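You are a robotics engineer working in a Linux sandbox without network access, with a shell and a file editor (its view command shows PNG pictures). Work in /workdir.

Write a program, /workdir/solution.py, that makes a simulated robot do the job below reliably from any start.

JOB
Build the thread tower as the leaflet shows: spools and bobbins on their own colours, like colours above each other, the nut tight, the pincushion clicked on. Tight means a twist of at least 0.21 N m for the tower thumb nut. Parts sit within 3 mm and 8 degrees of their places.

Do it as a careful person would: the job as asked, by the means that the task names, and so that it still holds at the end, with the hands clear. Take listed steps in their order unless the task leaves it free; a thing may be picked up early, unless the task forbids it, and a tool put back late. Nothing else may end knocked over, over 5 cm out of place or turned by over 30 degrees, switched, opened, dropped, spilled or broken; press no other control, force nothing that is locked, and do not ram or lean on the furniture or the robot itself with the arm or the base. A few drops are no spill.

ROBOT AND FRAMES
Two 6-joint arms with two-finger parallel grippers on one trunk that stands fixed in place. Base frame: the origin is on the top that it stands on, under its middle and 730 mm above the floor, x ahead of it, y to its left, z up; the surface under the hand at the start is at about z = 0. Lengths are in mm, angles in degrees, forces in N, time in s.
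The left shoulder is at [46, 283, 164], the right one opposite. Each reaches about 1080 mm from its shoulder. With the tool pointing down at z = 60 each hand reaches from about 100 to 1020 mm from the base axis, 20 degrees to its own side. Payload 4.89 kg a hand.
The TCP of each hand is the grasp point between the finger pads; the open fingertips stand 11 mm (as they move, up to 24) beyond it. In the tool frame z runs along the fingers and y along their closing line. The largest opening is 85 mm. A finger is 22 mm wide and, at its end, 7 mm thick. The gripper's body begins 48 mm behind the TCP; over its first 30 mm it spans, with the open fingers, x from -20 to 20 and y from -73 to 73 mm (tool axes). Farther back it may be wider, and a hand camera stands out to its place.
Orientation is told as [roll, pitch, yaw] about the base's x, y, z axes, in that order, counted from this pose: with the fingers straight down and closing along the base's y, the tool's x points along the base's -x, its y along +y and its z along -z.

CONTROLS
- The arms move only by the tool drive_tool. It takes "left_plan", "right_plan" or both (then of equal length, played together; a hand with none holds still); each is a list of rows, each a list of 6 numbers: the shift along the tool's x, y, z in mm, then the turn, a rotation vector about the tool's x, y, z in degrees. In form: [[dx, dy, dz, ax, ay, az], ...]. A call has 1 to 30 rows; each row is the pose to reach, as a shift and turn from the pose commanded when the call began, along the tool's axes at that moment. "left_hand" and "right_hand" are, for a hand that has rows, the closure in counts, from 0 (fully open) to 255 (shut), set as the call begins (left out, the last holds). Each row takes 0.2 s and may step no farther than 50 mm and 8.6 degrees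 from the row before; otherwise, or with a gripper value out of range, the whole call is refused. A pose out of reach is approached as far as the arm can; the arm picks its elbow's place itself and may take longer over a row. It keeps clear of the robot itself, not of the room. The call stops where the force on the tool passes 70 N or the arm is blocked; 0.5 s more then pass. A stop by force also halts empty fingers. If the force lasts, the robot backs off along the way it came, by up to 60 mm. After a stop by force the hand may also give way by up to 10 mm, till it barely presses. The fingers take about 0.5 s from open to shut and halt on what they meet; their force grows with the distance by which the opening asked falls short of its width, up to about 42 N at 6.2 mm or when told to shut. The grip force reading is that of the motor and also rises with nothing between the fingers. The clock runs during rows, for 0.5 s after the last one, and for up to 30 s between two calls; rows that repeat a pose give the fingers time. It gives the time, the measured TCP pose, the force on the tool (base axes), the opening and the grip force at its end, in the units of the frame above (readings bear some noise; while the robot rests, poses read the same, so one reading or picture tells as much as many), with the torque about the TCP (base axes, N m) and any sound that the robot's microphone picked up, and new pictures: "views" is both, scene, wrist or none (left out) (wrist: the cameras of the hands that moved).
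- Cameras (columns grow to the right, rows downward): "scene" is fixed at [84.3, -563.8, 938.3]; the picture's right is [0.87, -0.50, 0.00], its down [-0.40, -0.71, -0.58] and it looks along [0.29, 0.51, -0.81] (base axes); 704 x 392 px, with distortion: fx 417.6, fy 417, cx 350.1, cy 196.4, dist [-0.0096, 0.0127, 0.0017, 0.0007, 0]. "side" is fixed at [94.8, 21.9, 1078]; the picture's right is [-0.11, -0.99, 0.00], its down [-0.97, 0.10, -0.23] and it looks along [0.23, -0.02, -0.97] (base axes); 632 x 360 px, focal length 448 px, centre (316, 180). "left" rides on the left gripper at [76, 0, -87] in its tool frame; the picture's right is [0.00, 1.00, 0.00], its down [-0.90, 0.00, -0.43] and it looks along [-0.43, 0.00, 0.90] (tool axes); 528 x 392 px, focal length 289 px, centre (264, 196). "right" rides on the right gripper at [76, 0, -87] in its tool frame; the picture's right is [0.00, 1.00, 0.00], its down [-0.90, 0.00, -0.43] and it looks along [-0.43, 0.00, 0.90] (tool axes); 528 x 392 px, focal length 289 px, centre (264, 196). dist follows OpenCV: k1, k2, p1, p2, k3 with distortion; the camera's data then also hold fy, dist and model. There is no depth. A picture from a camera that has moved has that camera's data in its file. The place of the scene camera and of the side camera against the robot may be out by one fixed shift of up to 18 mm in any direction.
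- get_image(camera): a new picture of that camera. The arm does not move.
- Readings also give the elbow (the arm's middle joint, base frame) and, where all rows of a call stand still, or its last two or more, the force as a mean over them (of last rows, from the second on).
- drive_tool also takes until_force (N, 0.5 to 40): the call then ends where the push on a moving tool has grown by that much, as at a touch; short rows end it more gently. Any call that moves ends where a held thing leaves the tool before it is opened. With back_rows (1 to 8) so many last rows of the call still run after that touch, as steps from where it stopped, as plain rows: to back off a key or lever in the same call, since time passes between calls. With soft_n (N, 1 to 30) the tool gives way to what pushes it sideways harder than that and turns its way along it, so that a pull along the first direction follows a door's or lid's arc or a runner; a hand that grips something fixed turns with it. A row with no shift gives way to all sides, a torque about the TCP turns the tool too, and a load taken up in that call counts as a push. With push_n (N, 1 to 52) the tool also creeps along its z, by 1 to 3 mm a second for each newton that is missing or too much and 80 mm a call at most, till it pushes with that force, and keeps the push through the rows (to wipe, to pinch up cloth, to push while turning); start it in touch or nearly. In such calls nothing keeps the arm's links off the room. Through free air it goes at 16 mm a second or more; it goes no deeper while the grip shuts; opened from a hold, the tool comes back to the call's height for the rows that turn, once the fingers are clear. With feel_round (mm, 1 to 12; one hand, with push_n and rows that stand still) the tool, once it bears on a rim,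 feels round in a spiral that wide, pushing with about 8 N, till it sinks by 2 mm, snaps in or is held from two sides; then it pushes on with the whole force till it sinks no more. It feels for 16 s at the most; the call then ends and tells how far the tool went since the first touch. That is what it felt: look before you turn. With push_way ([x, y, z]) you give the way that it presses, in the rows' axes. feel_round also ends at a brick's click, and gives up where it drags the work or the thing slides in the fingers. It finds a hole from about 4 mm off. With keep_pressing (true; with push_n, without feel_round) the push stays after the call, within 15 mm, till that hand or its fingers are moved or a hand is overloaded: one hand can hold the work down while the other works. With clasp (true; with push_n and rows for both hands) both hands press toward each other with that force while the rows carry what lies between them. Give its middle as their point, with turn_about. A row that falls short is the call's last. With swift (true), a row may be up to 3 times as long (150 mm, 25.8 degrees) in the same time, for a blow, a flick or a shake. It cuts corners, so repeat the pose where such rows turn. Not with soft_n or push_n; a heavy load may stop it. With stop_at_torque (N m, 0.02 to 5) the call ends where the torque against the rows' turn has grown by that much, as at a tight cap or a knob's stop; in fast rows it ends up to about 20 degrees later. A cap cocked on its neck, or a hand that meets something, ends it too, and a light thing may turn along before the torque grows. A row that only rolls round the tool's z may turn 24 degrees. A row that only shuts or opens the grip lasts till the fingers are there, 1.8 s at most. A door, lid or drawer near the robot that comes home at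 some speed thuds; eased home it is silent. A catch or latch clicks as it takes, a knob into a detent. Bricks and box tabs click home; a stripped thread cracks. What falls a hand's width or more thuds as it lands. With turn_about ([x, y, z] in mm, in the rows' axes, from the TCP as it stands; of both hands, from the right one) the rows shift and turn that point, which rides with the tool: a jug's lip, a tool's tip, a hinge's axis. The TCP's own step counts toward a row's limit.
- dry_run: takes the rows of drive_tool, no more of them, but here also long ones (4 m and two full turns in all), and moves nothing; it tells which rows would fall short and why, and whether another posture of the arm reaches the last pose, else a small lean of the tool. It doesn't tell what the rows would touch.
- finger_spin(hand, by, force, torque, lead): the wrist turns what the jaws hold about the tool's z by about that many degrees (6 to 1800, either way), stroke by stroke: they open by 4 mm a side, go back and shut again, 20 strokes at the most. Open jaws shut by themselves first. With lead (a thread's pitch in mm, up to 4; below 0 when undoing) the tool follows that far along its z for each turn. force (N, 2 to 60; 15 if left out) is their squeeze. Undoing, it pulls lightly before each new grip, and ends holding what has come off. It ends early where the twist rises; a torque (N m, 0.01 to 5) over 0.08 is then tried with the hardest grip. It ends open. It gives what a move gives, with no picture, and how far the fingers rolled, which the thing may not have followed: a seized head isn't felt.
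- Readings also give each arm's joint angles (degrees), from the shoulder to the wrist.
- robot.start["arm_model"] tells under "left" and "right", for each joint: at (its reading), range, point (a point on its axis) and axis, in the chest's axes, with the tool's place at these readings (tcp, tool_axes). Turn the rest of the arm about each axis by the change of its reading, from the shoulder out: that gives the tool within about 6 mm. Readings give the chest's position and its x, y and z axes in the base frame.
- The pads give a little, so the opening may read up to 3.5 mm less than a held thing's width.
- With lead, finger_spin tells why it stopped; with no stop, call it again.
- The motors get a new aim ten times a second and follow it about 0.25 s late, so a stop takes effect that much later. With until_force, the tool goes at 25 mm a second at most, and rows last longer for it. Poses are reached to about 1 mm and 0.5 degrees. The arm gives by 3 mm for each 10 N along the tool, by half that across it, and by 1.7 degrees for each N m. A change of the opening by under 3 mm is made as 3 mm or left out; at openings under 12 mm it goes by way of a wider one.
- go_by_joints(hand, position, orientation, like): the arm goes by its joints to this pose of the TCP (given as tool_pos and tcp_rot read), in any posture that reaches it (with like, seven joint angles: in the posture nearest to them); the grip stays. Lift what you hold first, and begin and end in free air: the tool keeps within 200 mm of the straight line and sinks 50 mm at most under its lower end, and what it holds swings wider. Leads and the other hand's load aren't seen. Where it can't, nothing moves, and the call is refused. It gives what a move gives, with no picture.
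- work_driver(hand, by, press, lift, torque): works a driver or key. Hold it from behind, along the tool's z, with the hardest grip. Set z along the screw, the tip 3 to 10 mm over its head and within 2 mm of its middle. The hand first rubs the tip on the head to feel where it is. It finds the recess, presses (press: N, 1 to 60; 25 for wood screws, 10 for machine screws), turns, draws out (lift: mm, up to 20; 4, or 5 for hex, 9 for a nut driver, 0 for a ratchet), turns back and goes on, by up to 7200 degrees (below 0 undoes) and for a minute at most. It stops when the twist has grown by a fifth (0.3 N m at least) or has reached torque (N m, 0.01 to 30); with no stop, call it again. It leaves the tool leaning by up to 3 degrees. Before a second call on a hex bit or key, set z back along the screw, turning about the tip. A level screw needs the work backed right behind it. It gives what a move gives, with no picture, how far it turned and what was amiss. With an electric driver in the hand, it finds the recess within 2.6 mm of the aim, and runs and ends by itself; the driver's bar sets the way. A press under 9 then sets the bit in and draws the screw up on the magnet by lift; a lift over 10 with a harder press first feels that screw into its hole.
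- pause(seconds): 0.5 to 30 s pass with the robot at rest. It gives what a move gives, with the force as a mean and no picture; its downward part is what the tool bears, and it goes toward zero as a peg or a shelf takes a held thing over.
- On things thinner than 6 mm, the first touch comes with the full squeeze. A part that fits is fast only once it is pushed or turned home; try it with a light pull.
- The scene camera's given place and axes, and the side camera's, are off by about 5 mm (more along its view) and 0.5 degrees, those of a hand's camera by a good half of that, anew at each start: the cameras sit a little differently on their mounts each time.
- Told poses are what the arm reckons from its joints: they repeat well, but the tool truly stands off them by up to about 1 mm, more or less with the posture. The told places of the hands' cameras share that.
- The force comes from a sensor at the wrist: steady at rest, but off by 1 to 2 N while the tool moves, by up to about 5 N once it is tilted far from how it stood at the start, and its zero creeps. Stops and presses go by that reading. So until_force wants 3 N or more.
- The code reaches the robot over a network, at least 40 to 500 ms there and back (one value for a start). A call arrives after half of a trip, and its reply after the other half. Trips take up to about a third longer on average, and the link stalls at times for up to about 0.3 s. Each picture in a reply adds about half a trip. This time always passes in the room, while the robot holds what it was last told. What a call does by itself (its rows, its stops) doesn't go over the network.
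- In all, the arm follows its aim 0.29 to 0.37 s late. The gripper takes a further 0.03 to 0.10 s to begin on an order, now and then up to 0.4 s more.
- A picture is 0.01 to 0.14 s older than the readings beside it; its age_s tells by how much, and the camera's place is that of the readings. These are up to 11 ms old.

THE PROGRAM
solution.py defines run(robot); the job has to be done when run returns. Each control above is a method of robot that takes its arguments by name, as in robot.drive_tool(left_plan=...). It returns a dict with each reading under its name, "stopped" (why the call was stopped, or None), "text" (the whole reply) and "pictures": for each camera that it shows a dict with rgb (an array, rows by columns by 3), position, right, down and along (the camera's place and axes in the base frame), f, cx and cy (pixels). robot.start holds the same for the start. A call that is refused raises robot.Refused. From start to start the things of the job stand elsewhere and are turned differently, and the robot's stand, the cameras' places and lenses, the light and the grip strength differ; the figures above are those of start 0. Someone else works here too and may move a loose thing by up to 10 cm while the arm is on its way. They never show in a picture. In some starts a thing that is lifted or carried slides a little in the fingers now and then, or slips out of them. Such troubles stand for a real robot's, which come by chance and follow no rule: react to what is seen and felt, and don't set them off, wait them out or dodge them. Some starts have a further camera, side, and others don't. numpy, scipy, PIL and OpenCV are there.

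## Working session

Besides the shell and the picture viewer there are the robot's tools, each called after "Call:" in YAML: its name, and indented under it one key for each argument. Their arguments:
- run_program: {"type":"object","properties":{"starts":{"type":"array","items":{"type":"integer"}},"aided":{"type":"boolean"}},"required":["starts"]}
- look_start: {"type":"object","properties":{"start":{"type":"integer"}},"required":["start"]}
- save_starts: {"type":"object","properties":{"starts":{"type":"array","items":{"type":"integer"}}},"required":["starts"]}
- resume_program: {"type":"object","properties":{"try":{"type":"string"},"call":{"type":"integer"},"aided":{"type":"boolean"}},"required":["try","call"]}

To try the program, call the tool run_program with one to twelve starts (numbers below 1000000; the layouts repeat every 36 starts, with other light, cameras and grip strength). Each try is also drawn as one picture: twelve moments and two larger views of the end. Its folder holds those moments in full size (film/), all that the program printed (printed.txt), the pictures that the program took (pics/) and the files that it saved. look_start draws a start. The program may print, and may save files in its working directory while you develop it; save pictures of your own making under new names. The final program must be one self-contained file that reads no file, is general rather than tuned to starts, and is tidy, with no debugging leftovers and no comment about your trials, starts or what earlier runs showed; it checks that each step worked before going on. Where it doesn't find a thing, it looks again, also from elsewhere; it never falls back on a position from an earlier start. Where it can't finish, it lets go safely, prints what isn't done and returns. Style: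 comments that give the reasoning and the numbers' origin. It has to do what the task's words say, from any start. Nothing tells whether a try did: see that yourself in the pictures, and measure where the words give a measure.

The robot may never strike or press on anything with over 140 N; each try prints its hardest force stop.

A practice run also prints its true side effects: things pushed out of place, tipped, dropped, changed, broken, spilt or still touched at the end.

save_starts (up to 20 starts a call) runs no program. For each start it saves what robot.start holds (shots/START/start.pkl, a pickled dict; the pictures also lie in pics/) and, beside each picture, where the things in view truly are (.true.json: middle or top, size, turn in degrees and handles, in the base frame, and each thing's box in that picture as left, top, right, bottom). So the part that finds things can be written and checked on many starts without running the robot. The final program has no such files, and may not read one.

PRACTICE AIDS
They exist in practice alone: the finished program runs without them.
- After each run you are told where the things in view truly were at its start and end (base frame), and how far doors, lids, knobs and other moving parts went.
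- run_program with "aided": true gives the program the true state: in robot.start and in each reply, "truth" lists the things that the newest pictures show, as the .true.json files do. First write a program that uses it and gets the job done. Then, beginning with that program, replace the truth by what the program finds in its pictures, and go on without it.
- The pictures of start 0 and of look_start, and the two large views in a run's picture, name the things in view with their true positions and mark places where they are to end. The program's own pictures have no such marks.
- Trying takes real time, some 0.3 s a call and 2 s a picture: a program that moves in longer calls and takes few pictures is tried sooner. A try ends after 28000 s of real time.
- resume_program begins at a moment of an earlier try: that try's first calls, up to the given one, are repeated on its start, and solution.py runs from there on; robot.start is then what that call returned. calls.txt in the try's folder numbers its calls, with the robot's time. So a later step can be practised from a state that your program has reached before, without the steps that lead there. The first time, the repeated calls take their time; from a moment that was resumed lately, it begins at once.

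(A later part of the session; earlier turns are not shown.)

```bash
cd /workdir && sed -n 400,830p src/p3.py
```

```text
        for grasp in sorted(grasps, key=lambda grasp: grasp.cost)[:100]:
            way = [above(grasp.take, part), grasp.take]
            if self.active.begin_one([way], self.obstacles(), grasp.width + JAW_ROOM) is not None:
                trace("grasp", part.name, round(grasp.cost, 2), grasp.take, grasp.width, grasp.yaw, grasp.lean, "tilt %.0f" % part.tilt)  # dev
                return grasp
        return None

    def take(self, part, grasp):
        """From above a part: look at it once more, go down, and close the jaws on it."""
        arm, planned_at = self.active, part.middle
        self.tried.append(grasp.take)
        self.check_loose(arm.look(), part)
        take = grasp.take + np.r_[part.middle - planned_at, 0, 0]
        if norm(part.middle - planned_at) > 1.5:
            arm.move(above(take, part))
        blocked = arm.move(take, step=5, until_force=8) and arm.pose[2] > take[2] + 3
        if blocked:
            tips = apply(arm.hand @ HAND_TO_TOOL, finger_sections(arm.opening)[:, 0].mean(1))
            self.felt += [(x, y, 2, 0, z) for x, y, z in tips]
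        else:
            arm.jaws(0)
        self.loose.remove(part)
        if blocked or abs(arm.opening - grasp.width) > 4:
            arm.jaws(grasp.width + JAW_ROOM)
            arm.move(above(take, part), step=15)
            raise Trouble(f"the jaws didn't get hold of the {part.name}")
        arm.held = Part(part.kind, inverse(arm.hand) @ part.pose, part.colour)
        arm.held.pose[1, 3] -= arm.held.middle[1]  # closing, the jaws have drawn it to their middle

    def check_hold(self, view):
        """See how the part sits in the fingers.  It may have slid between the pads, and turned about them."""
        arm = self.active
        load, axes = arm.load, frame(arm.hand[:3, 3], arm.pose[3])
        slides = np.mgrid[-10:11, :1, -10:11].reshape(3, -1).T
        poses = np.vstack([axes @ frame(slides, 0, lean) @ inverse(axes) @ load.pose for lean in range(-15, 16, 3)])
        likeliest = poses[score([view.agreement(poses, visible_outline([load], view, ())[0])]).argmax()]
        slid = measure(Part(load.kind, likeliest), [view], axes=axes, spread=(2, 1, 2, 0, 3, 1))
        stayed = measure(load, [view], axes=axes, spread=(1, 1, 0, 0, 0, 1))
        for p in (stayed, slid): trace("hold", load.name, axes[:3, :3].T @ (p.middle - load.middle), Rotation.from_matrix(p.pose[:3, :3] @ load.pose[:3, :3].T).as_rotvec(degrees=True) @ axes[:3, :3], "q %.2f shown %.2f" % (p.quality, p.shown), truth(load, arm.pose[3]))  # dev
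        seen = slid if slid.quality > stayed.quality + 0.2 else stayed  # more freedom alone gains less than that
        if seen.quality > 0.5:
            arm.held.pose = inverse(arm.hand) @ seen.pose

    def let_go(self):
        """Open the jaws and draw them up, clear of the part.  Returns the part as it was left."""
        arm = self.active
        part, arm.held = arm.load, None
        arm.drive([hand_pose(arm.hand)], arm.opening + JAW_ROOM)  # where it is, not where it was pressing to
        arm.move(above(arm.pose, part), step=15)
        return part

    # ---- standing a fallen or hemmed-in part on a free spot

    def free_spots(self, part):
        """The places on the arm's tray with most room for a part; near its own base the arm is cramped."""
        low, high = self.trays.get(self.active) or square(part.middle, 40)
        spots = grid((low + 20, high - 40), 20, LEVELS[1]).reshape(-1, 3)
        things = np.array(self.obstacles(but=part)[1:])
        room = (norm(spots[:, None, :2] - things[:, :2], axis=2) - things[:, 2]).min(1) - part.kind.radius
        cramped = np.maximum(320 - norm((spots - self.active.shoulder)[:, :2], axis=1), 0)
        return spots[cheapest(np.where(room > 8, 0.15 * cramped - np.minimum(room, 40), np.inf), 12)]

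    def rests(self, part, spots, lean):
        """Hand poses of one lean with the fingertips just over the spots, and their costs."""
        height = FLOOR_GAP + corner_depth(lean)
        poses = [(x, y, z + height, yaw, lean) for x, y, z in spots for yaw in range(0, 360, 15)]
        poses = self.active.unwound(np.reshape(poses, (-1, 5)))
        return poses, self.active.crowding(poses, part.kind.width + JAW_ROOM, self.obstacles(but=part))

    def grasps_aside(self, part):
        """Ways to take a part as it lies and to set it down again, if possible more upright.

        The jaws close across the way that it is tilted, so a change of the hand's lean rights it.  One
        on its head needs two such goes.  One that lies along a rim can only be taken away by its ends.
        """
        arm, kind, axis, spots = self.active, part.kind, part.pose[:3, 2], self.free_spots(part)
        resting_costs = [self.rests(part, spots, lean)[1].min(initial=1e6) for lean in LOW_LEANS]
        low, high = kind.band or (0, kind.height)
        band = apply(part.pose, np.outer(np.arange(low + 1, kind.height if part.upright else high), UP))
        leans, shifts, lifts = (values.ravel() for values in
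                                np.meshgrid(LOW_LEANS, np.arange(-9, 10, 3), (0, 3.5, 7), indexing="ij"))
        grasps = []
        for yaw in azimuth(axis) + np.arange(0, 360, 15 if abs(part.tilt - 90) > 82 else 90):
            slant = np.degrees(np.arctan2(axis @ heading(yaw), axis[2]))
            askew = np.degrees(np.arcsin(min(abs(axis @ heading(yaw + 90)), 1)))
            if 10 < askew < 80:
                continue
            width, takes = kind.width if askew < 10 else kind.height, grips(part, yaw, leans)
            takes[:, :3] += np.outer(shifts, heading(yaw)) + np.outer(lifts, UP)
            takes = arm.unwound(takes)
            # Unless its widest place lies well inside the pads, their edges squeeze it out.
            across, _, deep = apply(inverse(hand_frame(takes)), band).T
            inside = np.minimum(11 - np.abs(across), deep + GRIP_DEPTH).max(0)
            costs = (arm.crowding(takes, width + JAW_ROOM, self.obstacles(but=part)) + np.hypot(shifts, lifts) / 4
                     + np.abs(leans) / 30 + np.where(inside < 1.5, np.inf, 3 * np.maximum(4.5 - inside, 0)))
            turns = [(0, 30)]  # changes of the lean, and what each costs
            if askew < 10 and part.tilt > 115:
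                turns += [(wrapped(side - slant), 0) for side in (85, -85)]
            elif askew < 10 and not part.upright:
                # Where the fingertips stand out under its foot, it has that far to drop.  A slight tilt rights itself.
                drop = np.maximum(corner_depth(70) + FLOOR_GAP - (takes[:, :3] - part.place) @ axis, 0)
                turns += [(-slant, drop / 2), (-0.87 * slant, drop / 2 + 2)]
            for turn, extra in turns:
                totals = costs + extra + np.interp(leans + turn, LOW_LEANS, resting_costs, np.inf, np.inf)
                for lean in LOW_LEANS:
                    best = np.where(leans == lean, totals, np.inf).argmin()
                    if leans[best] == lean and totals[best] < 1000:
                        grasps.append(Grasp(totals[best], takes[best], width, yaw, lean + turn))
        return grasps

    def put_down(self, wanted_lean):
        """Set the held part on a free spot, with the hand at the wanted lean or else as it is."""
        arm = self.active
        spots = self.free_spots(arm.load)
        for lean in (wanted_lean, arm.pose[4]):
            poses, costs = self.rests(arm.held, spots, lean)
            hanging = Part(arm.held.kind, frame(lean=lean) @ arm.held.pose)
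            poses[:, 2] = np.maximum(poses[:, 2], LEVELS[1] - hanging.bottom)
            poses = poses[cheapest(costs + np.abs(poses[:, 3] - arm.pose[3]) / 300, 40)]
            index = arm.begin_one([[raised(pose, 15), pose] for pose in poses], self.obstacles())
            if index is not None:
                trace("put down", poses[index], "tilt %.0f" % hanging.tilt)  # dev
                arm.move(poses[index], step=3, until_force=5)
                return self.let_go()
        raise GiveUp(f"there is no room to put the {arm.held.name} down")

    def lay_down(self, lean):
        """Put the held part down, and see how it stands there."""
        part = self.put_down(lean)
        if not self.inspect(part):
            raise Trouble(f"the {part.name} hasn't stayed where it was put")

    def set_aside(self, part):
        """Move a part to a free spot.  Returns whether there was a way to."""
        self.use_arm_for(part.place)
        grasp = self.approach(part, self.grasps_aside(part))
        if grasp:
            self.take(part, grasp)
            self.lay_down(grasp.lean)
        return bool(grasp)

    # ---- setting a part on the tower

    def seat(self, step, peg):
        """The frame in which a part is to end: on the rod, or on the host's peg of this index."""
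        host = self.built(step.host)[0]
        return host.pose @ frame(step.height * UP) if peg is None else frame(host.spot(peg, step.height))

    def peg_for(self, step, part):
        """The peg of the part's colour; for a thimble, the nearest free one."""
        if step.kind is not THIMBLE:
            return part.colour
        places = [self.seat(step, peg)[:3, 3] for peg in range(2)]
        free = [peg for peg in range(2) if all(norm(places[peg] - other.place) > 20 for other in self.built(THIMBLE))]
        return min(free, key=lambda peg: norm(places[peg] - part.place))

    def grasps_for_seat(self, part, seat):
        """Ways to take a standing part and to set it on its seat with the same lean."""
        arm, kind, yaws = self.active, part.kind, np.arange(0.0, 360, 5)
        obstacles, opening, grasps = self.obstacles(but=part), kind.width + JAW_ROOM, []
        seated = Part(kind, seat)
        for lean in LEANS:
            takes = arm.unwound(grips(part, yaws, lean))
            sets = arm.unwound(grips(seated, yaws + seated.yaw - part.yaw, lean))
            costs = (arm.crowding(takes, opening, obstacles)[:, None] + arm.crowding(sets, opening, obstacles)
                     + np.abs(takes[:, 3, None] - sets[:, 3]) / 300 + np.abs(takes[:, 3, None] - arm.pose[3]) / 600
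                     + abs(lean) / 15)
            if kind.count > 1:  # the rod should not stand between the camera and the part
                costs += 5 * (np.abs(wrapped(sets[:, 3] - azimuth(seated.place - self.base.place))) < 30)
            costs[(yaws - yaws[:, None]) % SYMMETRY.get(kind, 5) != 0] = np.inf
            grasps += [Grasp(row.min(), take, kind.width, sets[row.argmin(), 3], lean)
                       for take, row in zip(takes, costs) if np.isfinite(row.min())]
        return grasps

    def setting_pose(self, seat, yaw):
        """The hand's pose that puts the held part on the seat, with about this yaw."""
        arm = self.active
        period = SYMMETRY.get(arm.held.kind, 0.1)
        turn = period * np.round((yaw - hand_pose(seat @ inverse(arm.held.pose))[3]) / period)
        return arm.unwound(hand_pose(seat @ frame(yaw=turn) @ inverse(arm.held.pose)))

    def line_up(self, step, peg, yaw):
        """Carry the part over its peg, and see both in one picture.  Returns the pose that seats it."""
        arm = self.active
        for refound in (False, True):
            arm.go(raised(self.setting_pose(self.seat(step, peg), yaw), step.entry + 14), self.obstacles())
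            views = [arm.look()]
            self.check_hold(views[0])
            if step.kind is TIER:  # it hides the tower from its own hand
                views.append(self.other(arm).look())
            if self.sight_tower(views) or refound:
                break
            self.refind_tower()
        goal = self.setting_pose(self.seat(step, peg), yaw)
        arm.move(raised(goal, step.entry + 6))
        return goal

    def thread(self, goal):
        """Lower the part over its peg until it bears on its seat.  A bobbin stops short, or it would rock its tier.

        Where a part rubs, a light push takes it on.  Only where that fails does it stand on a rim and
        have to feel for the hole: feeling round on the peg would drag the tower about.
        """
        arm, failures = self.active, 0
        end = goal[2] + (1 if arm.held.kind is BOBBIN else -3)
        while failures < 3:
            if not arm.move(raised(arm.pose, end - arm.pose[2]), step=4, until_force=4):
                trace("thread", arm.hand[2, 3] - goal[2])  # dev
                return
            stuck = arm.hand[2, 3] - goal[2]
            trace("thread", stuck)  # dev
            for options in ({}, {"feel_round": 4}):
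                if arm.hand[2, 3] - goal[2] > max(stuck - 3, 5 if options else 2):
                    arm.press(8, **options)
                    trace("felt" if options else "pushed", hand_pose(arm.hand)[:3] - goal[:3])  # dev
            if norm(arm.hand[:2, 3] - goal[:2]) > 9:  # it has slid down beside the peg
                break
            if arm.hand[2, 3] - goal[2] < 5:
                return
            failures += arm.hand[2, 3] - goal[2] > stuck - 3
        raise Trouble(f"the {arm.held.name} doesn't go on")

    def true_up(self, seat):
        """A tier may have turned in the fingers on its way down the rod: turn it back in line with the base."""
        arm = self.active
        seen = measure_turn(arm.load, [arm.look()], spread=(2, 2, 2, 1, 1, 2), reach=8.0)
        error = wrapped(azimuth(seat[:3, 0]) - seen.yaw, SYMMETRY[seen.kind])
        trace("true up", round(error, 1), round(wrapped(seen.yaw - arm.load.yaw), 1), "q %.2f" % seen.quality, truth(seen))  # dev
        if seen.quality > 0.5 and abs(error) > 1:
            arm.move(arm.pose + [0, 0, 0, error, 0])

    def click_on(self):
        """Press the pincushion down the stud, a little harder each time, until it is heard to snap home."""
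        arm = self.active
        for force in (14, 20, 28, 36, 44, 52):
            if "snap" not in arm.heard:
                arm.press(force)
        arm.move(hand_pose(arm.hand))  # ease off
        if "snap" not in arm.heard:
            raise Trouble("the pincushion hasn't clicked on")

    def check_seat(self, part, entry):
        """See that a part sits down on its seat and, if a tier, in line.  If not, it counts as loose again."""
        seen = self.sight_on_peg(part, entry)
        turn = abs(wrapped(seen.yaw - self.base.yaw, SYMMETRY.get(part.kind, 1)))
        trace("seat", part.name, seen.place - part.place, "q %.2f shown %.2f" % (seen.quality, seen.shown), "turn %.1f" % turn, truth(part))  # dev
        if seen.quality > 0.45 and seen.place[2] < part.place[2] + 2 and turn < 4:  # 3 mm and 8 degrees are allowed
            part.pose = frame(part.place, seen.yaw)
            return
        self.tower.remove(part)
        if seen.quality > 0.45:
            self.loose.append(seen)
        raise Trouble(f"the {part.name} doesn't sit in its place")

    def mount(self, step, part):
        """Set a standing part on the tower.  Returns whether there was a way to."""
        arm, peg = self.use_arm_for(part.place), self.peg_for(step, part)
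        grasp = self.approach(part, self.grasps_for_seat(part, self.seat(step, peg)))
        if not grasp:
            return False
        self.take(part, grasp)
        goal = self.line_up(step, peg, grasp.yaw)
        arm.heard = ""
        self.thread(goal)
        if part.kind in SYMMETRY:
            self.true_up(self.seat(step, peg))
        if part.kind is CUSHION:
            self.click_on()
        self.let_go()
        self.tower.append(Part(part.kind, self.seat(step, peg), part.colour))
        self.felt, self.tried = [], []
        self.check_seat(self.tower[-1], step.entry)
        return True

    def fetch(self, step):
        """Handle one part of a step, the standing and near ones first."""
        part = min(self.waiting(step.kind), key=lambda part: (not part.upright, abs(part.place[1] - self.middle)))
        if not (part.upright and self.mount(step, part)):
            # Failing the part itself, what lies next to it has to make room.
            near = [other for other in self.loose if norm(other.middle - part.middle) < other.kind.radius + 60]
            if not any(map(self.set_aside, sorted(near, key=lambda other: norm(other.middle - part.middle)))):
                raise GiveUp(f"there is no way to grip the {part.name}")

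    def take_off(self, part):
        """Put the tower's uppermost part back on a tray."""
        if part.kind is CUSHION:
            raise GiveUp("the pincushion is clicked on, and pulling at it would lift the tower")
        if part.kind is NUT:
            self.unscrew(part)
            self.lay_down(0)
            return
        self.tower.remove(part)
        self.loose.append(part)
        if not self.set_aside(part):
            raise GiveUp(f"there is no way to take the {part.name} off again")

    # ---- the nut

    def reach_nut(self, nut, turn, rise):
        """Lower the open jaws of the upright hand round the nut, so far turned and raised from the plain grip."""
        arm = self.active
        grip = raised(grips(nut, [0.0], 0)[0], rise)
        grip[3] = arm.pan(grip)[0] + turn
        arm.go(above(grip, nut), self.obstacles(), NUT.width + JAW_ROOM)
        if measure(nut, [arm.look()], self.tower).quality < 0.35:
            self.refind_tower()
            raise Trouble("the thumb nut isn't where it was")
        arm.move(grip, step=5, until_force=8)

    def twist(self, start):
        """One slow stroke with the hardest grip.  Returns whether the nut then bears the twist that is asked for."""
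        arm = self.active
        arm.move(start)
        arm.jaws(0)
        if abs(arm.opening - NUT.width) < 3:
            stopped = arm.drive(np.linspace(start, start + NUT_STROKE, 31)[1:], stop_at_torque=NUT_TWIST)["stopped"]
            if stopped:  # after a stop the arm swings back a little: bear against the nut again
                arm.move(arm.pose + NUT_STROKE / 20)
        taken = arm.torque > NUT_TIGHT
        trace("twist", arm.torque)  # dev
        arm.jaws(NUT.width + JAW_ROOM)
        return taken

    def tighten(self, nut):
        """Screw the nut down until it takes the twist and is seen to sit on the tier.

        Quick strokes stop short of the seat: meeting it at speed jolts the tower, and bobbins may jump off.
        """
        arm = self.active
        self.reach_nut(nut, 60, 3)  # the hand sinks up to 3 mm more than the nut, and must not reach the tier's hub
        for _ in range(3):  # a call makes over two turns
            if self.nut_run > 30:
                reply = arm.spin(by=min(self.nut_run, 1800), lead=NUT_PITCH, torque=NUT_TWIST)
                self.nut_run = 0 if reply["stopped"] else self.nut_run - reply["fingers rolled"]
        nut.pose[2, 3] = NUT_SEAT
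        start = np.r_[arm.pose[:2], grips(nut, [0.0], 0)[0, 2] + 2, arm.pan(arm.pose)[0], 0]
        taken = any(self.twist(start) for _ in range(8))
        arm.move(above(arm.pose, nut), step=15)
        seen = self.sight_on_peg(nut, 8)
        trace("seat", nut.name, seen.place - nut.place, "q %.2f shown %.2f" % (seen.quality, seen.shown))  # dev
        nut.pose[2, 3] = seen.place[2]
        self.tight = taken and seen.place[2] < NUT_SEAT + 2

    def unscrew(self, nut):
        """Loosen the nut with a slow stroke, and spin it until it comes away in the jaws."""
        arm = self.active
        self.reach_nut(nut, -60, 2)
        arm.jaws(0)
        held = Part(NUT, frame((nut.place[2] - arm.pose[2]) * UP))
        self.tight, self.nut_run = False, NUT_RUN
        arm.drive(np.linspace(arm.pose, arm.pose - NUT_STROKE, 31)[1:])
        if not any("come off" in str(arm.spin(by=-1800, lead=-NUT_PITCH, torque=NUT_TWIST)["stopped"]) for _ in range(4)):
            raise GiveUp("the thumb nut doesn't come off again")
        self.tower.remove(nut)
        arm.held = held

    # ---- the whole

    def recover(self):
        """After trouble: get the hand free, and see what lies where."""
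        arm = self.active
        if arm.held:
            self.put_down(arm.pose[4])
        self.search_round(arm.pose[:2])

    def advance(self):
        """Do what the state of the tower calls for next.  Returns whether there was anything left to do."""
        last, order = self.tower[-1], [BASE] + [step.kind for step in STEPS]
        step = next((step for step in STEPS if len(self.built(step.kind)) < step.kind.count), None)
        if step and step.kind is not THIMBLE and order.index(step.kind) < order.index(last.kind):
            self.waiting(step.kind)  # a part is lost lower down; only once it is found is the way to its peg cleared
            self.take_off(last)
        elif last.kind is NUT and not self.tight:
            self.tighten(last)
        elif last.kind in REVIEW_AFTER and last is not self.reviewed and len(self.built(last.kind)) == last.kind.count:
            self.review()
            self.reviewed = last
        elif step:
            self.fetch(step)
        else:
            return False
        return True

    def build(self):
        """Follow the leaflet, and recover from the troubles on the way for as long as the tower still grows."""
        self.get_bearings()
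        troubled, most, idle = False, 0, 0
        while idle < PATIENCE:
            try:
                if troubled:
                    troubled = False
                    self.recover()
                if not self.advance():
                    return
            except Trouble as trouble:
                troubled = True
                print(f"Trouble: {trouble}.")
                trace("TROUBLE", trouble)  # dev
            most, idle = (len(self.tower), 0) if len(self.tower) > most else (most, idle + 1)
        raise GiveUp(f"{PATIENCE} tries have not taken the tower further")

    def undone(self):
        left = [(step.kind.count - len(self.built(step.kind)), step.kind.name) for step in STEPS]
        return [f"{count} x {name} to set" for count, name in left if count] + ["the nut to tighten"] * (not self.tight)

    def stand_clear(self):
        if self.active.held:
            self.put_down(self.active.pose[4])
        self.park(self.active)
        for arm in self.arms: arm.look()  # dev


def run(robot):
    job = Job(robot)
    for stage in (job.build, job.stand_clear):
        try:
            stage()
        except (Trouble, GiveUp, robot.Refused) as reason:
            print(f"Stopped: {reason}.")
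    print(f"Not done: {', '.join(job.undone())}." if job.undone() else "The thread tower is built.")
```

```bash
cd /workdir; cat dev/tr.sh dev/ev.sh; cat dev/tail.py; cat runs/037_start53/printed.txt | cut -c1-200 | head -30; grep -n "TROUBLE" runs/037_start53/trace.txt | cut -c1-200 | head -30
```

```text
#!/bin/bash
# tr.sh run from to
awk -v a=$2 -v b=$3 '{n=substr($2,2)+0} n>=a&&n<=b' /workdir/runs/$1/trace.txt | sed 's/the force on the tool changed.*//; s/  */ /g; s/\[ /[/g; s/ \]/]/g; s/{} \[\]//; s/stopped in row/stop/' | cut -c1-${4:-210}
#!/bin/bash
# ev.sh run from to [pattern] [width]
/workdir/dev/tr.sh $1 $2 $3 400 | grep -E "${4:-TROUBLE|FORCED|inspect|grasp|put down|hover|admit|gone}" | sed "s/'//g" | cut -c1-${5:-240}


# ---- dev harness
import pickle as _pk, traceback as _tb, time as _tm
np.set_printoptions(precision=2, suppress=True, linewidth=250)
_T=[0.0]; _LOG=[]; _OUT=[]
def trace(*a):
    _OUT.append('%6.1f #%d '%(_T[0],len(_LOG)-1)+' '.join(str(round(float(x),2)) if isinstance(x,float) else str(x) for x in a))
def truth(part,yaw=0.0):
    for n,k,o in _LOG[::-1]:
        if isinstance(o,dict) and o.get('pictures'):
            c=apply(part.pose,part.kind.height/2*UP)
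            t=[x for x in o.get('truth') or [] if part.kind.name.split()[-1] == x['name'].split()[-1] and (part.kind.name in x['name'])]
            if not t: return ''
            x=min(t,key=lambda x:norm(x['centre']-c))
            return 'TRUE %s tilt %s'%((frame(yaw=yaw)[:3,:3].T@(x['centre']-c)).round(1),x['tilt'])+(' dyaw %.1f'%wrapped(x['yaw']-part.yaw) if part.kind.spots else '')
    return ''
def extras(r): return [l[:95] for l in r['text'].split('\n') if not l.startswith(('left','right','chest','time','head'))]
class _Rec:
    def __init__(s,r): s.r=r; s.start=r.start; s.Refused=r.Refused; _LOG.append(('start',{},{k:v for k,v in r.start.items() if k!='pictures'}))
    def __getattr__(s,n):
        def f(**k):
            try: o=getattr(s.r,n)(**k)
            except s.r.Refused as e: _LOG.append((n,k,str(e))); raise
            _LOG.append((n,k,{a:b for a,b in o.items() if a!='truth' or o.get('pictures')})); _T[0]=o.get('time',_T[0]); return o
        return f
_run=run
def run(robot):
    t=_tm.process_time()
    try: _run(_Rec(robot))
    except Exception: trace('CRASH',_tb.format_exc()); print(_tb.format_exc())
    trace('cpu',_tm.process_time()-t)
    open('trace.txt','w').write('\n'.join(_OUT)+'\n'); _pk.dump(_LOG,open('log.pkl','wb'))
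Trouble: the orange bobbin slipped out of the fingers.
Trouble: the red bobbin slipped out of the fingers.
Trouble: the thimble tier slipped out of the fingers.
Trouble: the thumb nut slipped out of the fingers.
Trouble: the thimble slipped out of the fingers.
Trouble: the thimble slipped out of the fingers.
Trouble: the thimble hasn't stayed where it was put.
Trouble: the thimble hasn't stayed where it was put.
Trouble: the thimble hasn't stayed where it was put.
Trouble: the right arm was held up: stopped in row 1 (right hand): the arm was blocked (arm near the robot's body); the commanded pose is now the measured one.
Trouble: the right arm was held up: stopped in row 1 (right hand): the arm was blocked (arm near the robot's body); the commanded pose is now the measured one.
Trouble: the right arm was held up: stopped in row 1 (right hand): the arm was blocked (arm near the robot's body); the commanded pose is now the measured one.
Trouble: the right arm was held up: stopped in row 1 (right hand): the arm was blocked (arm near the robot's body); the commanded pose is now the measured one.
Trouble: the right arm was held up: stopped in row 1 (right hand): the arm was blocked (arm near the robot's body); the commanded pose is now the measured one.
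Trouble: the right arm was held up: it met something.
Trouble: the right arm was held up: it met something.
Trouble: the right arm was held up: it met something.
Trouble: the right arm was held up: it met something.
Trouble: the right arm was held up: stopped in row 3 (right hand): the arm was blocked (arm near the robot's body); the commanded pose is now the measured one.
Trouble: the right arm was held up: stopped in row 3 (right hand): the force on the tool passed its limit at 79 N (the readings are from after the stop); the commanded pose is now the measured one.
Trouble: the right arm was held up: stopped in row 10 (right hand): the arm was blocked (forearm on something outside); the commanded pose is now the measured one.
Trouble: the right arm was held up: stopped in row 7 (right hand): the arm was blocked (forearm on something outside); the commanded pose is now the measured one.
Trouble: the right arm was held up: stopped in row 9 (right hand): the arm was blocked (forearm on something outside); the commanded pose is now the measured one.
Trouble: the right arm was held up: stopped in row 11 (right hand): the arm was blocked (forearm on something outside); the commanded pose is now the measured one.
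Trouble: the right arm was held up: stopped in row 13 (right hand): the arm was blocked (forearm on something outside); the commanded pose is now the measured one.
Trouble: the right arm was held up: stopped in row 4 (right hand): the arm was blocked (forearm on something outside); the commanded pose is now the measured one.
Trouble: the right arm was held up: stopped in row 8 (right hand): the arm was blocked (forearm on something outside); the commanded pose is now the measured one.
Trouble: the right arm was held up: stopped in row 8 (right hand): the arm was blocked (forearm on something outside); the commanded pose is now the measured one.
Trouble: the right arm was held up: stopped in row 12 (right hand): the arm was blocked (upper arm on something outside); the commanded pose is now the measured one.
Stopped: 24 tries have not taken the tower further.
270: 355.1 #213 TROUBLE the orange bobbin slipped out of the fingers
322: 431.7 #259 TROUBLE the red bobbin slipped out of the fingers
509: 654.1 #395 TROUBLE the thimble tier slipped out of the fingers
588: 752.9 #454 TROUBLE the thumb nut slipped out of the fingers
736:1120.5 #580 TROUBLE the thimble slipped out of the fingers
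765:1179.0 #611 TROUBLE the thimble slipped out of the fingers
873:1363.4 #717 TROUBLE the thimble hasn't stayed where it was put
921:1465.4 #769 TROUBLE the thimble hasn't stayed where it was put
960:1548.8 #812 TROUBLE the thimble hasn't stayed where it was put
1203:1826.1 #1084 TROUBLE the right arm was held up: stopped in row 1 (right hand): the arm was blocked (arm near the robot's body); the commanded pose is now the measured one
1326:1854.8 #1207 TROUBLE the right arm was held up: stopped in row 1 (right hand): the arm was blocked (arm near the robot's body); the commanded pose is now the measured one
1382:1867.7 #1263 TROUBLE the right arm was held up: stopped in row 1 (right hand): the arm was blocked (arm near the robot's body); the commanded pose is now the measured one
1505:1896.9 #1386 TROUBLE the right arm was held up: stopped in row 1 (right hand): the arm was blocked (arm near the robot's body); the commanded pose is now the measured one
1628:1925.4 #1509 TROUBLE the right arm was held up: stopped in row 1 (right hand): the arm was blocked (arm near the robot's body); the commanded pose is now the measured one
1685:1939.3 #1566 TROUBLE the right arm was held up: it met something
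1687:1941.4 #1568 TROUBLE the right arm was held up: it met something
1689:1942.6 #1570 TROUBLE the right arm was held up: it met something
2193:2068.2 #2074 TROUBLE the right arm was held up: it met something
2257:2089.4 #2138 TROUBLE the right arm was held up: stopped in row 3 (right hand): the arm was blocked (arm near the robot's body); the commanded pose is now the measured one
2399:2126.8 #2280 TROUBLE the right arm was held up: stopped in row 3 (right hand): the force on the tool passed its limit at 79 N (the readings are from after the stop); the commanded pose is now the
2502:2396.6 #2415 TROUBLE the right arm was held up: stopped in row 10 (right hand): the arm was blocked (forearm on something outside); the commanded pose is now the measured one
2605:2681.3 #2553 TROUBLE the right arm was held up: stopped in row 7 (right hand): the arm was blocked (forearm on something outside); the commanded pose is now the measured one
2706:2966.7 #2689 TROUBLE the right arm was held up: stopped in row 9 (right hand): the arm was blocked (forearm on something outside); the commanded pose is now the measured one
2814:3261.4 #2832 TROUBLE the right arm was held up: stopped in row 11 (right hand): the arm was blocked (forearm on something outside); the commanded pose is now the measured one
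2869:3416.3 #2910 TROUBLE the right arm was held up: stopped in row 13 (right hand): the arm was blocked (forearm on something outside); the commanded pose is now the measured one
2875:3426.8 #2918 TROUBLE the right arm was held up: stopped in row 4 (right hand): the arm was blocked (forearm on something outside); the commanded pose is now the measured one
2877:3429.3 #2920 TROUBLE the right arm was held up: stopped in row 8 (right hand): the arm was blocked (forearm on something outside); the commanded pose is now the measured one
2882:3435.9 #2926 TROUBLE the right arm was held up: stopped in row 8 (right hand): the arm was blocked (forearm on something outside); the commanded pose is now the measured one
2886:3443.1 #2931 TROUBLE the right arm was held up: stopped in row 12 (right hand): the arm was blocked (upper arm on something outside); the commanded pose is now the measured one
```

View /workdir/runs/037_start53/film.png

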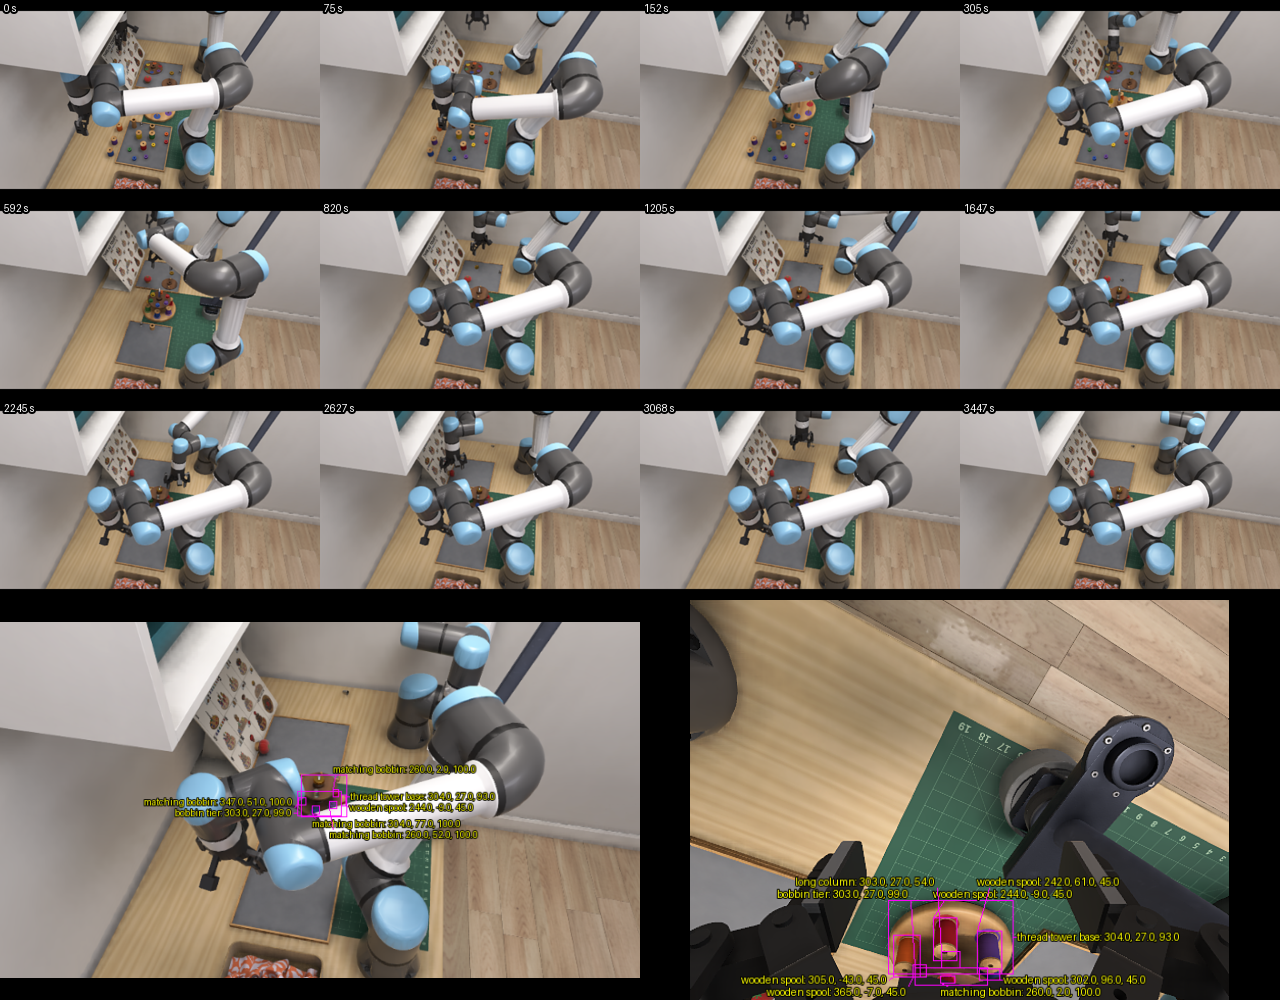

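```bash
cd /workdir && dev/ev.sh 037_start53 570 1084 | cut -c1-220; 
```

```text
1107.9 #572 grasp thimble 23.87 [379.13 160.76 25.89 -80. 30.] 17.0 -90.0 30 tilt 0
1108.9 #573 hover thimble True [-0.1 -0.85 0.] 0.0 q 0.58 shown 1.00
1116.3 #577 FORCED DROP thimble
1120.5 #580 TROUBLE the thimble slipped out of the fingers
1159.1 #599 inspect thimble [402.48 174. 14.99] guess 0.52/97 [0.65/97, 0.31/0, 0.29/97] [0.68/97, 0.30/102, 0.42/107] [-0.05 -0.27 0.] conv 0.12 
1159.1 #599 admit thimble [402.44 173.73 14.99] q 0.65 shown 3.00 tilt 97
1166.9 #603 grasp thimble 25.75 [219.95 -321.81 26.14 20. 35.] 17.0 90.0 35 tilt 0
1167.9 #604 hover thimble True [0.37 -0.93 0.] 0.0 q 0.50 shown 1.00
1175.3 #608 FORCED DROP thimble
1179.0 #611 TROUBLE the thimble slipped out of the fingers
1224.5 #634 inspect thimble [222.42 -367.05 14.99] guess 0.60/97 [0.57/97, 0.32/97, 0.30/0] [0.53/97, 0.32/2, 0.50/112, 0.45/72] [0.77 0.3 0.] conv 0.08 
1224.5 #634 admit thimble [223.19 -366.76 14.99] q 0.57 shown 3.00 tilt 97
1234.2 #639 grasp thimble 13.96 [399.43 178.92 24.39 -59.91 55.] 17.0 -59.91 -42.0 tilt 97
1235.3 #640 hover thimble True [-0.15 -0.12 0.] 1.1 q 0.73 shown 1.00
1245.4 #646 put down [390. 211.19 24.78 -90. -42.] tilt 1
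1265.3 #658 inspect thimble [390.18 202.88 31.55] guess 0.00/1 [0.60/0, 0.38/97, 0.37/180] [0.63/5, 0.37/98, 0.38/172, 0.56/21, 0.38/147] [7.5 6.53 -13.55] conv 0.16 
1265.3 #658 admit thimble [397.68 209.41 18.] q 0.60 shown 3.00 tilt 0
1269.1 #660 grasp thimble 6.86 [397.68 209.41 22. -100. 0.] 17.0 -100.0 0 tilt 0
1270.2 #661 hover thimble True [-0.38 -0.41 0.] 0.0 q 0.81 shown 1.00
1297.6 #676 grasp thimble 38.06 [215.76 -361.68 23.54 -34.29 65.] 17.0 -34.29 -32.0 tilt 97
1298.6 #677 hover thimble True [-0.67 -1.3 0.] 3.1 q 0.70 shown 1.00
1309.4 #683 put down [432. -308.81 24.51 -30. -32.] tilt 3
1327.0 #695 inspect thimble [439.91 -313.06 35.27] guess 0.00/3 [0.46/97, 0.36/97, 0.26/180] [0.40/77, 0.44/102] [-9.67 8.37 -20.28] conv 0.16 
1327.0 #695 admit thimble [430.24 -304.69 14.99] q 0.46 shown 3.00 tilt 97
1332.1 #697 grasp thimble 10.68 [431.15 -301.83 22.23 72.21 -10.] 17.0 72.21 74.39 tilt 97
1333.2 #698 hover thimble True [-0.09 -0.55 0.] 3.0 q 0.48 shown 1.00
1345.1 #705 put down [312. -208.81 22.32 -60. 74.39] tilt 13
1363.4 #717 inspect thimble [308.13 -201.87 34.31] guess 0.00/13 [0.30/97, 0.29/97, 0.26/180] [0.31/100] [11.01 -15.81 -19.32] conv -0.31 
1363.4 #717 TROUBLE the thimble hasnt stayed where it was put
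1378.9 #726 gone pincushion [4. 1.79 0.] q 0.83 shown 2.95
1401.5 #736 inspect pincushion [423.72 -188.57 30.5] guess 0.85/0 [0.85/0, 0.46/70, 0.36/180] [0.85/4, 0.48/64, 0.36/178, 0.63/46, 0.48/64] [-0.41 0.43 0.] conv 0.20 
1401.5 #736 admit pincushion [423.3 -188.14 30.5] q 0.85 shown 3.00 tilt 0
1427.1 #746 inspect thimble [323.01 -220.48 14.99] guess 0.59/97 [0.61/97, 0.32/0, 0.31/180] [0.60/98, 0.34/2, 0.32/176, 0.59/98, 0.39/50] [-0.36 -0.7 0.] conv 0.01 
1427.1 #746 admit thimble [322.64 -221.18 14.99] q 0.61 shown 3.00 tilt 97
1432.0 #748 grasp thimble 10.68 [320.2 -219.45 22.23 144.65 -10.] 17.0 144.65 74.39 tilt 97
1433.1 #749 hover thimble True [0.17 -0.93 0.] 0.1 q 0.47 shown 1.00
1447.4 #757 put down [312. -208.81 22.32 -60. 74.39] tilt 13
1465.4 #769 inspect thimble [308.12 -202.45 34.42] guess 0.00/13 [0.26/97, 0.22/97] [0.24/86, 0.26/147] [16.19 -15.54 -19.43] conv -0.32 
1465.4 #769 TROUBLE the thimble hasnt stayed where it was put
1509.7 #789 inspect thimble [328.59 -225.21 14.99] guess 0.53/97 [0.63/97, 0.30/180, 0.29/0] [0.64/97, 0.34/6, 0.62/97, 0.38/44] [0.2 0.22 0.] conv 0.03 
1509.7 #789 admit thimble [328.79 -224.99 14.99] q 0.63 shown 3.00 tilt 97
1514.9 #791 grasp thimble 10.68 [326.48 -223.09 22.23 140.57 -10.] 17.0 140.57 74.39 tilt 97
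1515.9 #792 hover thimble True [0.48 -0.39 0.] -2.2 q 0.45 shown 1.00
1530.2 #800 put down [312. -208.81 22.32 -60. 74.39] tilt 13
1548.8 #812 inspect thimble [308.2 -202.69 34.6] guess 0.00/13 [0.24/0, 0.20/97] [0.30/91, 0.29/113] [17.12 -15.96 -16.6] conv -0.24 
1548.8 #812 TROUBLE the thimble hasnt stayed where it was put
1592.8 #832 inspect thimble [332.03 -220.47 14.99] guess 0.54/97 [0.59/97, 0.26/180, 0.25/97] [0.57/95, 0.61/97, 0.42/49] [0.39 -0.53 0.] conv -0.01 
1611.2 #843 inspect thimble [199.42 -7.29 7.99] guess 0.55/97 [0.38/97, 0.29/97] [0.31/69] [-4.11 -0.58 0.] conv -0.27 
1632.1 #855 inspect thimble [128.73 -108.13 7.99] guess 0.59/97 [0.35/97, 0.33/97, 0.22/0] [0.39/105, 0.27/7, 0.42/71, 0.43/63, 0.37/105] [14.01 1.17 0.] conv -0.40 
1715.7 #903 inspect thimble [332.35 -220.61 14.99] guess 0.47/97 [0.54/97, 0.33/0, 0.27/97] [] [0.96 0.57 0.] conv -0.06 
1734.5 #913 inspect thimble [179.08 -82.54 11.] guess 0.34/0 [0.31/97, 0.30/97] [0.38/74, 0.37/70, 0.39/57] [-6.67 -1.88 -3.01] conv -0.42 
1774.6 #932 inspect thimble [331.13 -221.52 14.99] guess 0.74/97 [0.58/97, 0.35/0, 0.29/180] [0.58/99, 0.30/176, 0.57/98] [0.67 -0.1 0.] conv 0.02 
1774.6 #932 admit thimble [331.8 -221.62 14.99] q 0.58 shown 3.00 tilt 97
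1779.0 #934 grasp thimble 13.78 [324.76 -216.02 24.02 141.47 -25.] 17.0 141.47 72.0 tilt 97
1780.1 #935 hover thimble True [0.76 -0.22 0.] -0.8 q 0.47 shown 1.00
1789.2 #940 put down [412. -348.81 22.67 120. 72.] tilt 1
1826.1 #1084 TROUBLE the right arm was held up: stop 1 (right hand): the arm was blocked (arm near the robots body); the commanded pose is now the measured one
```

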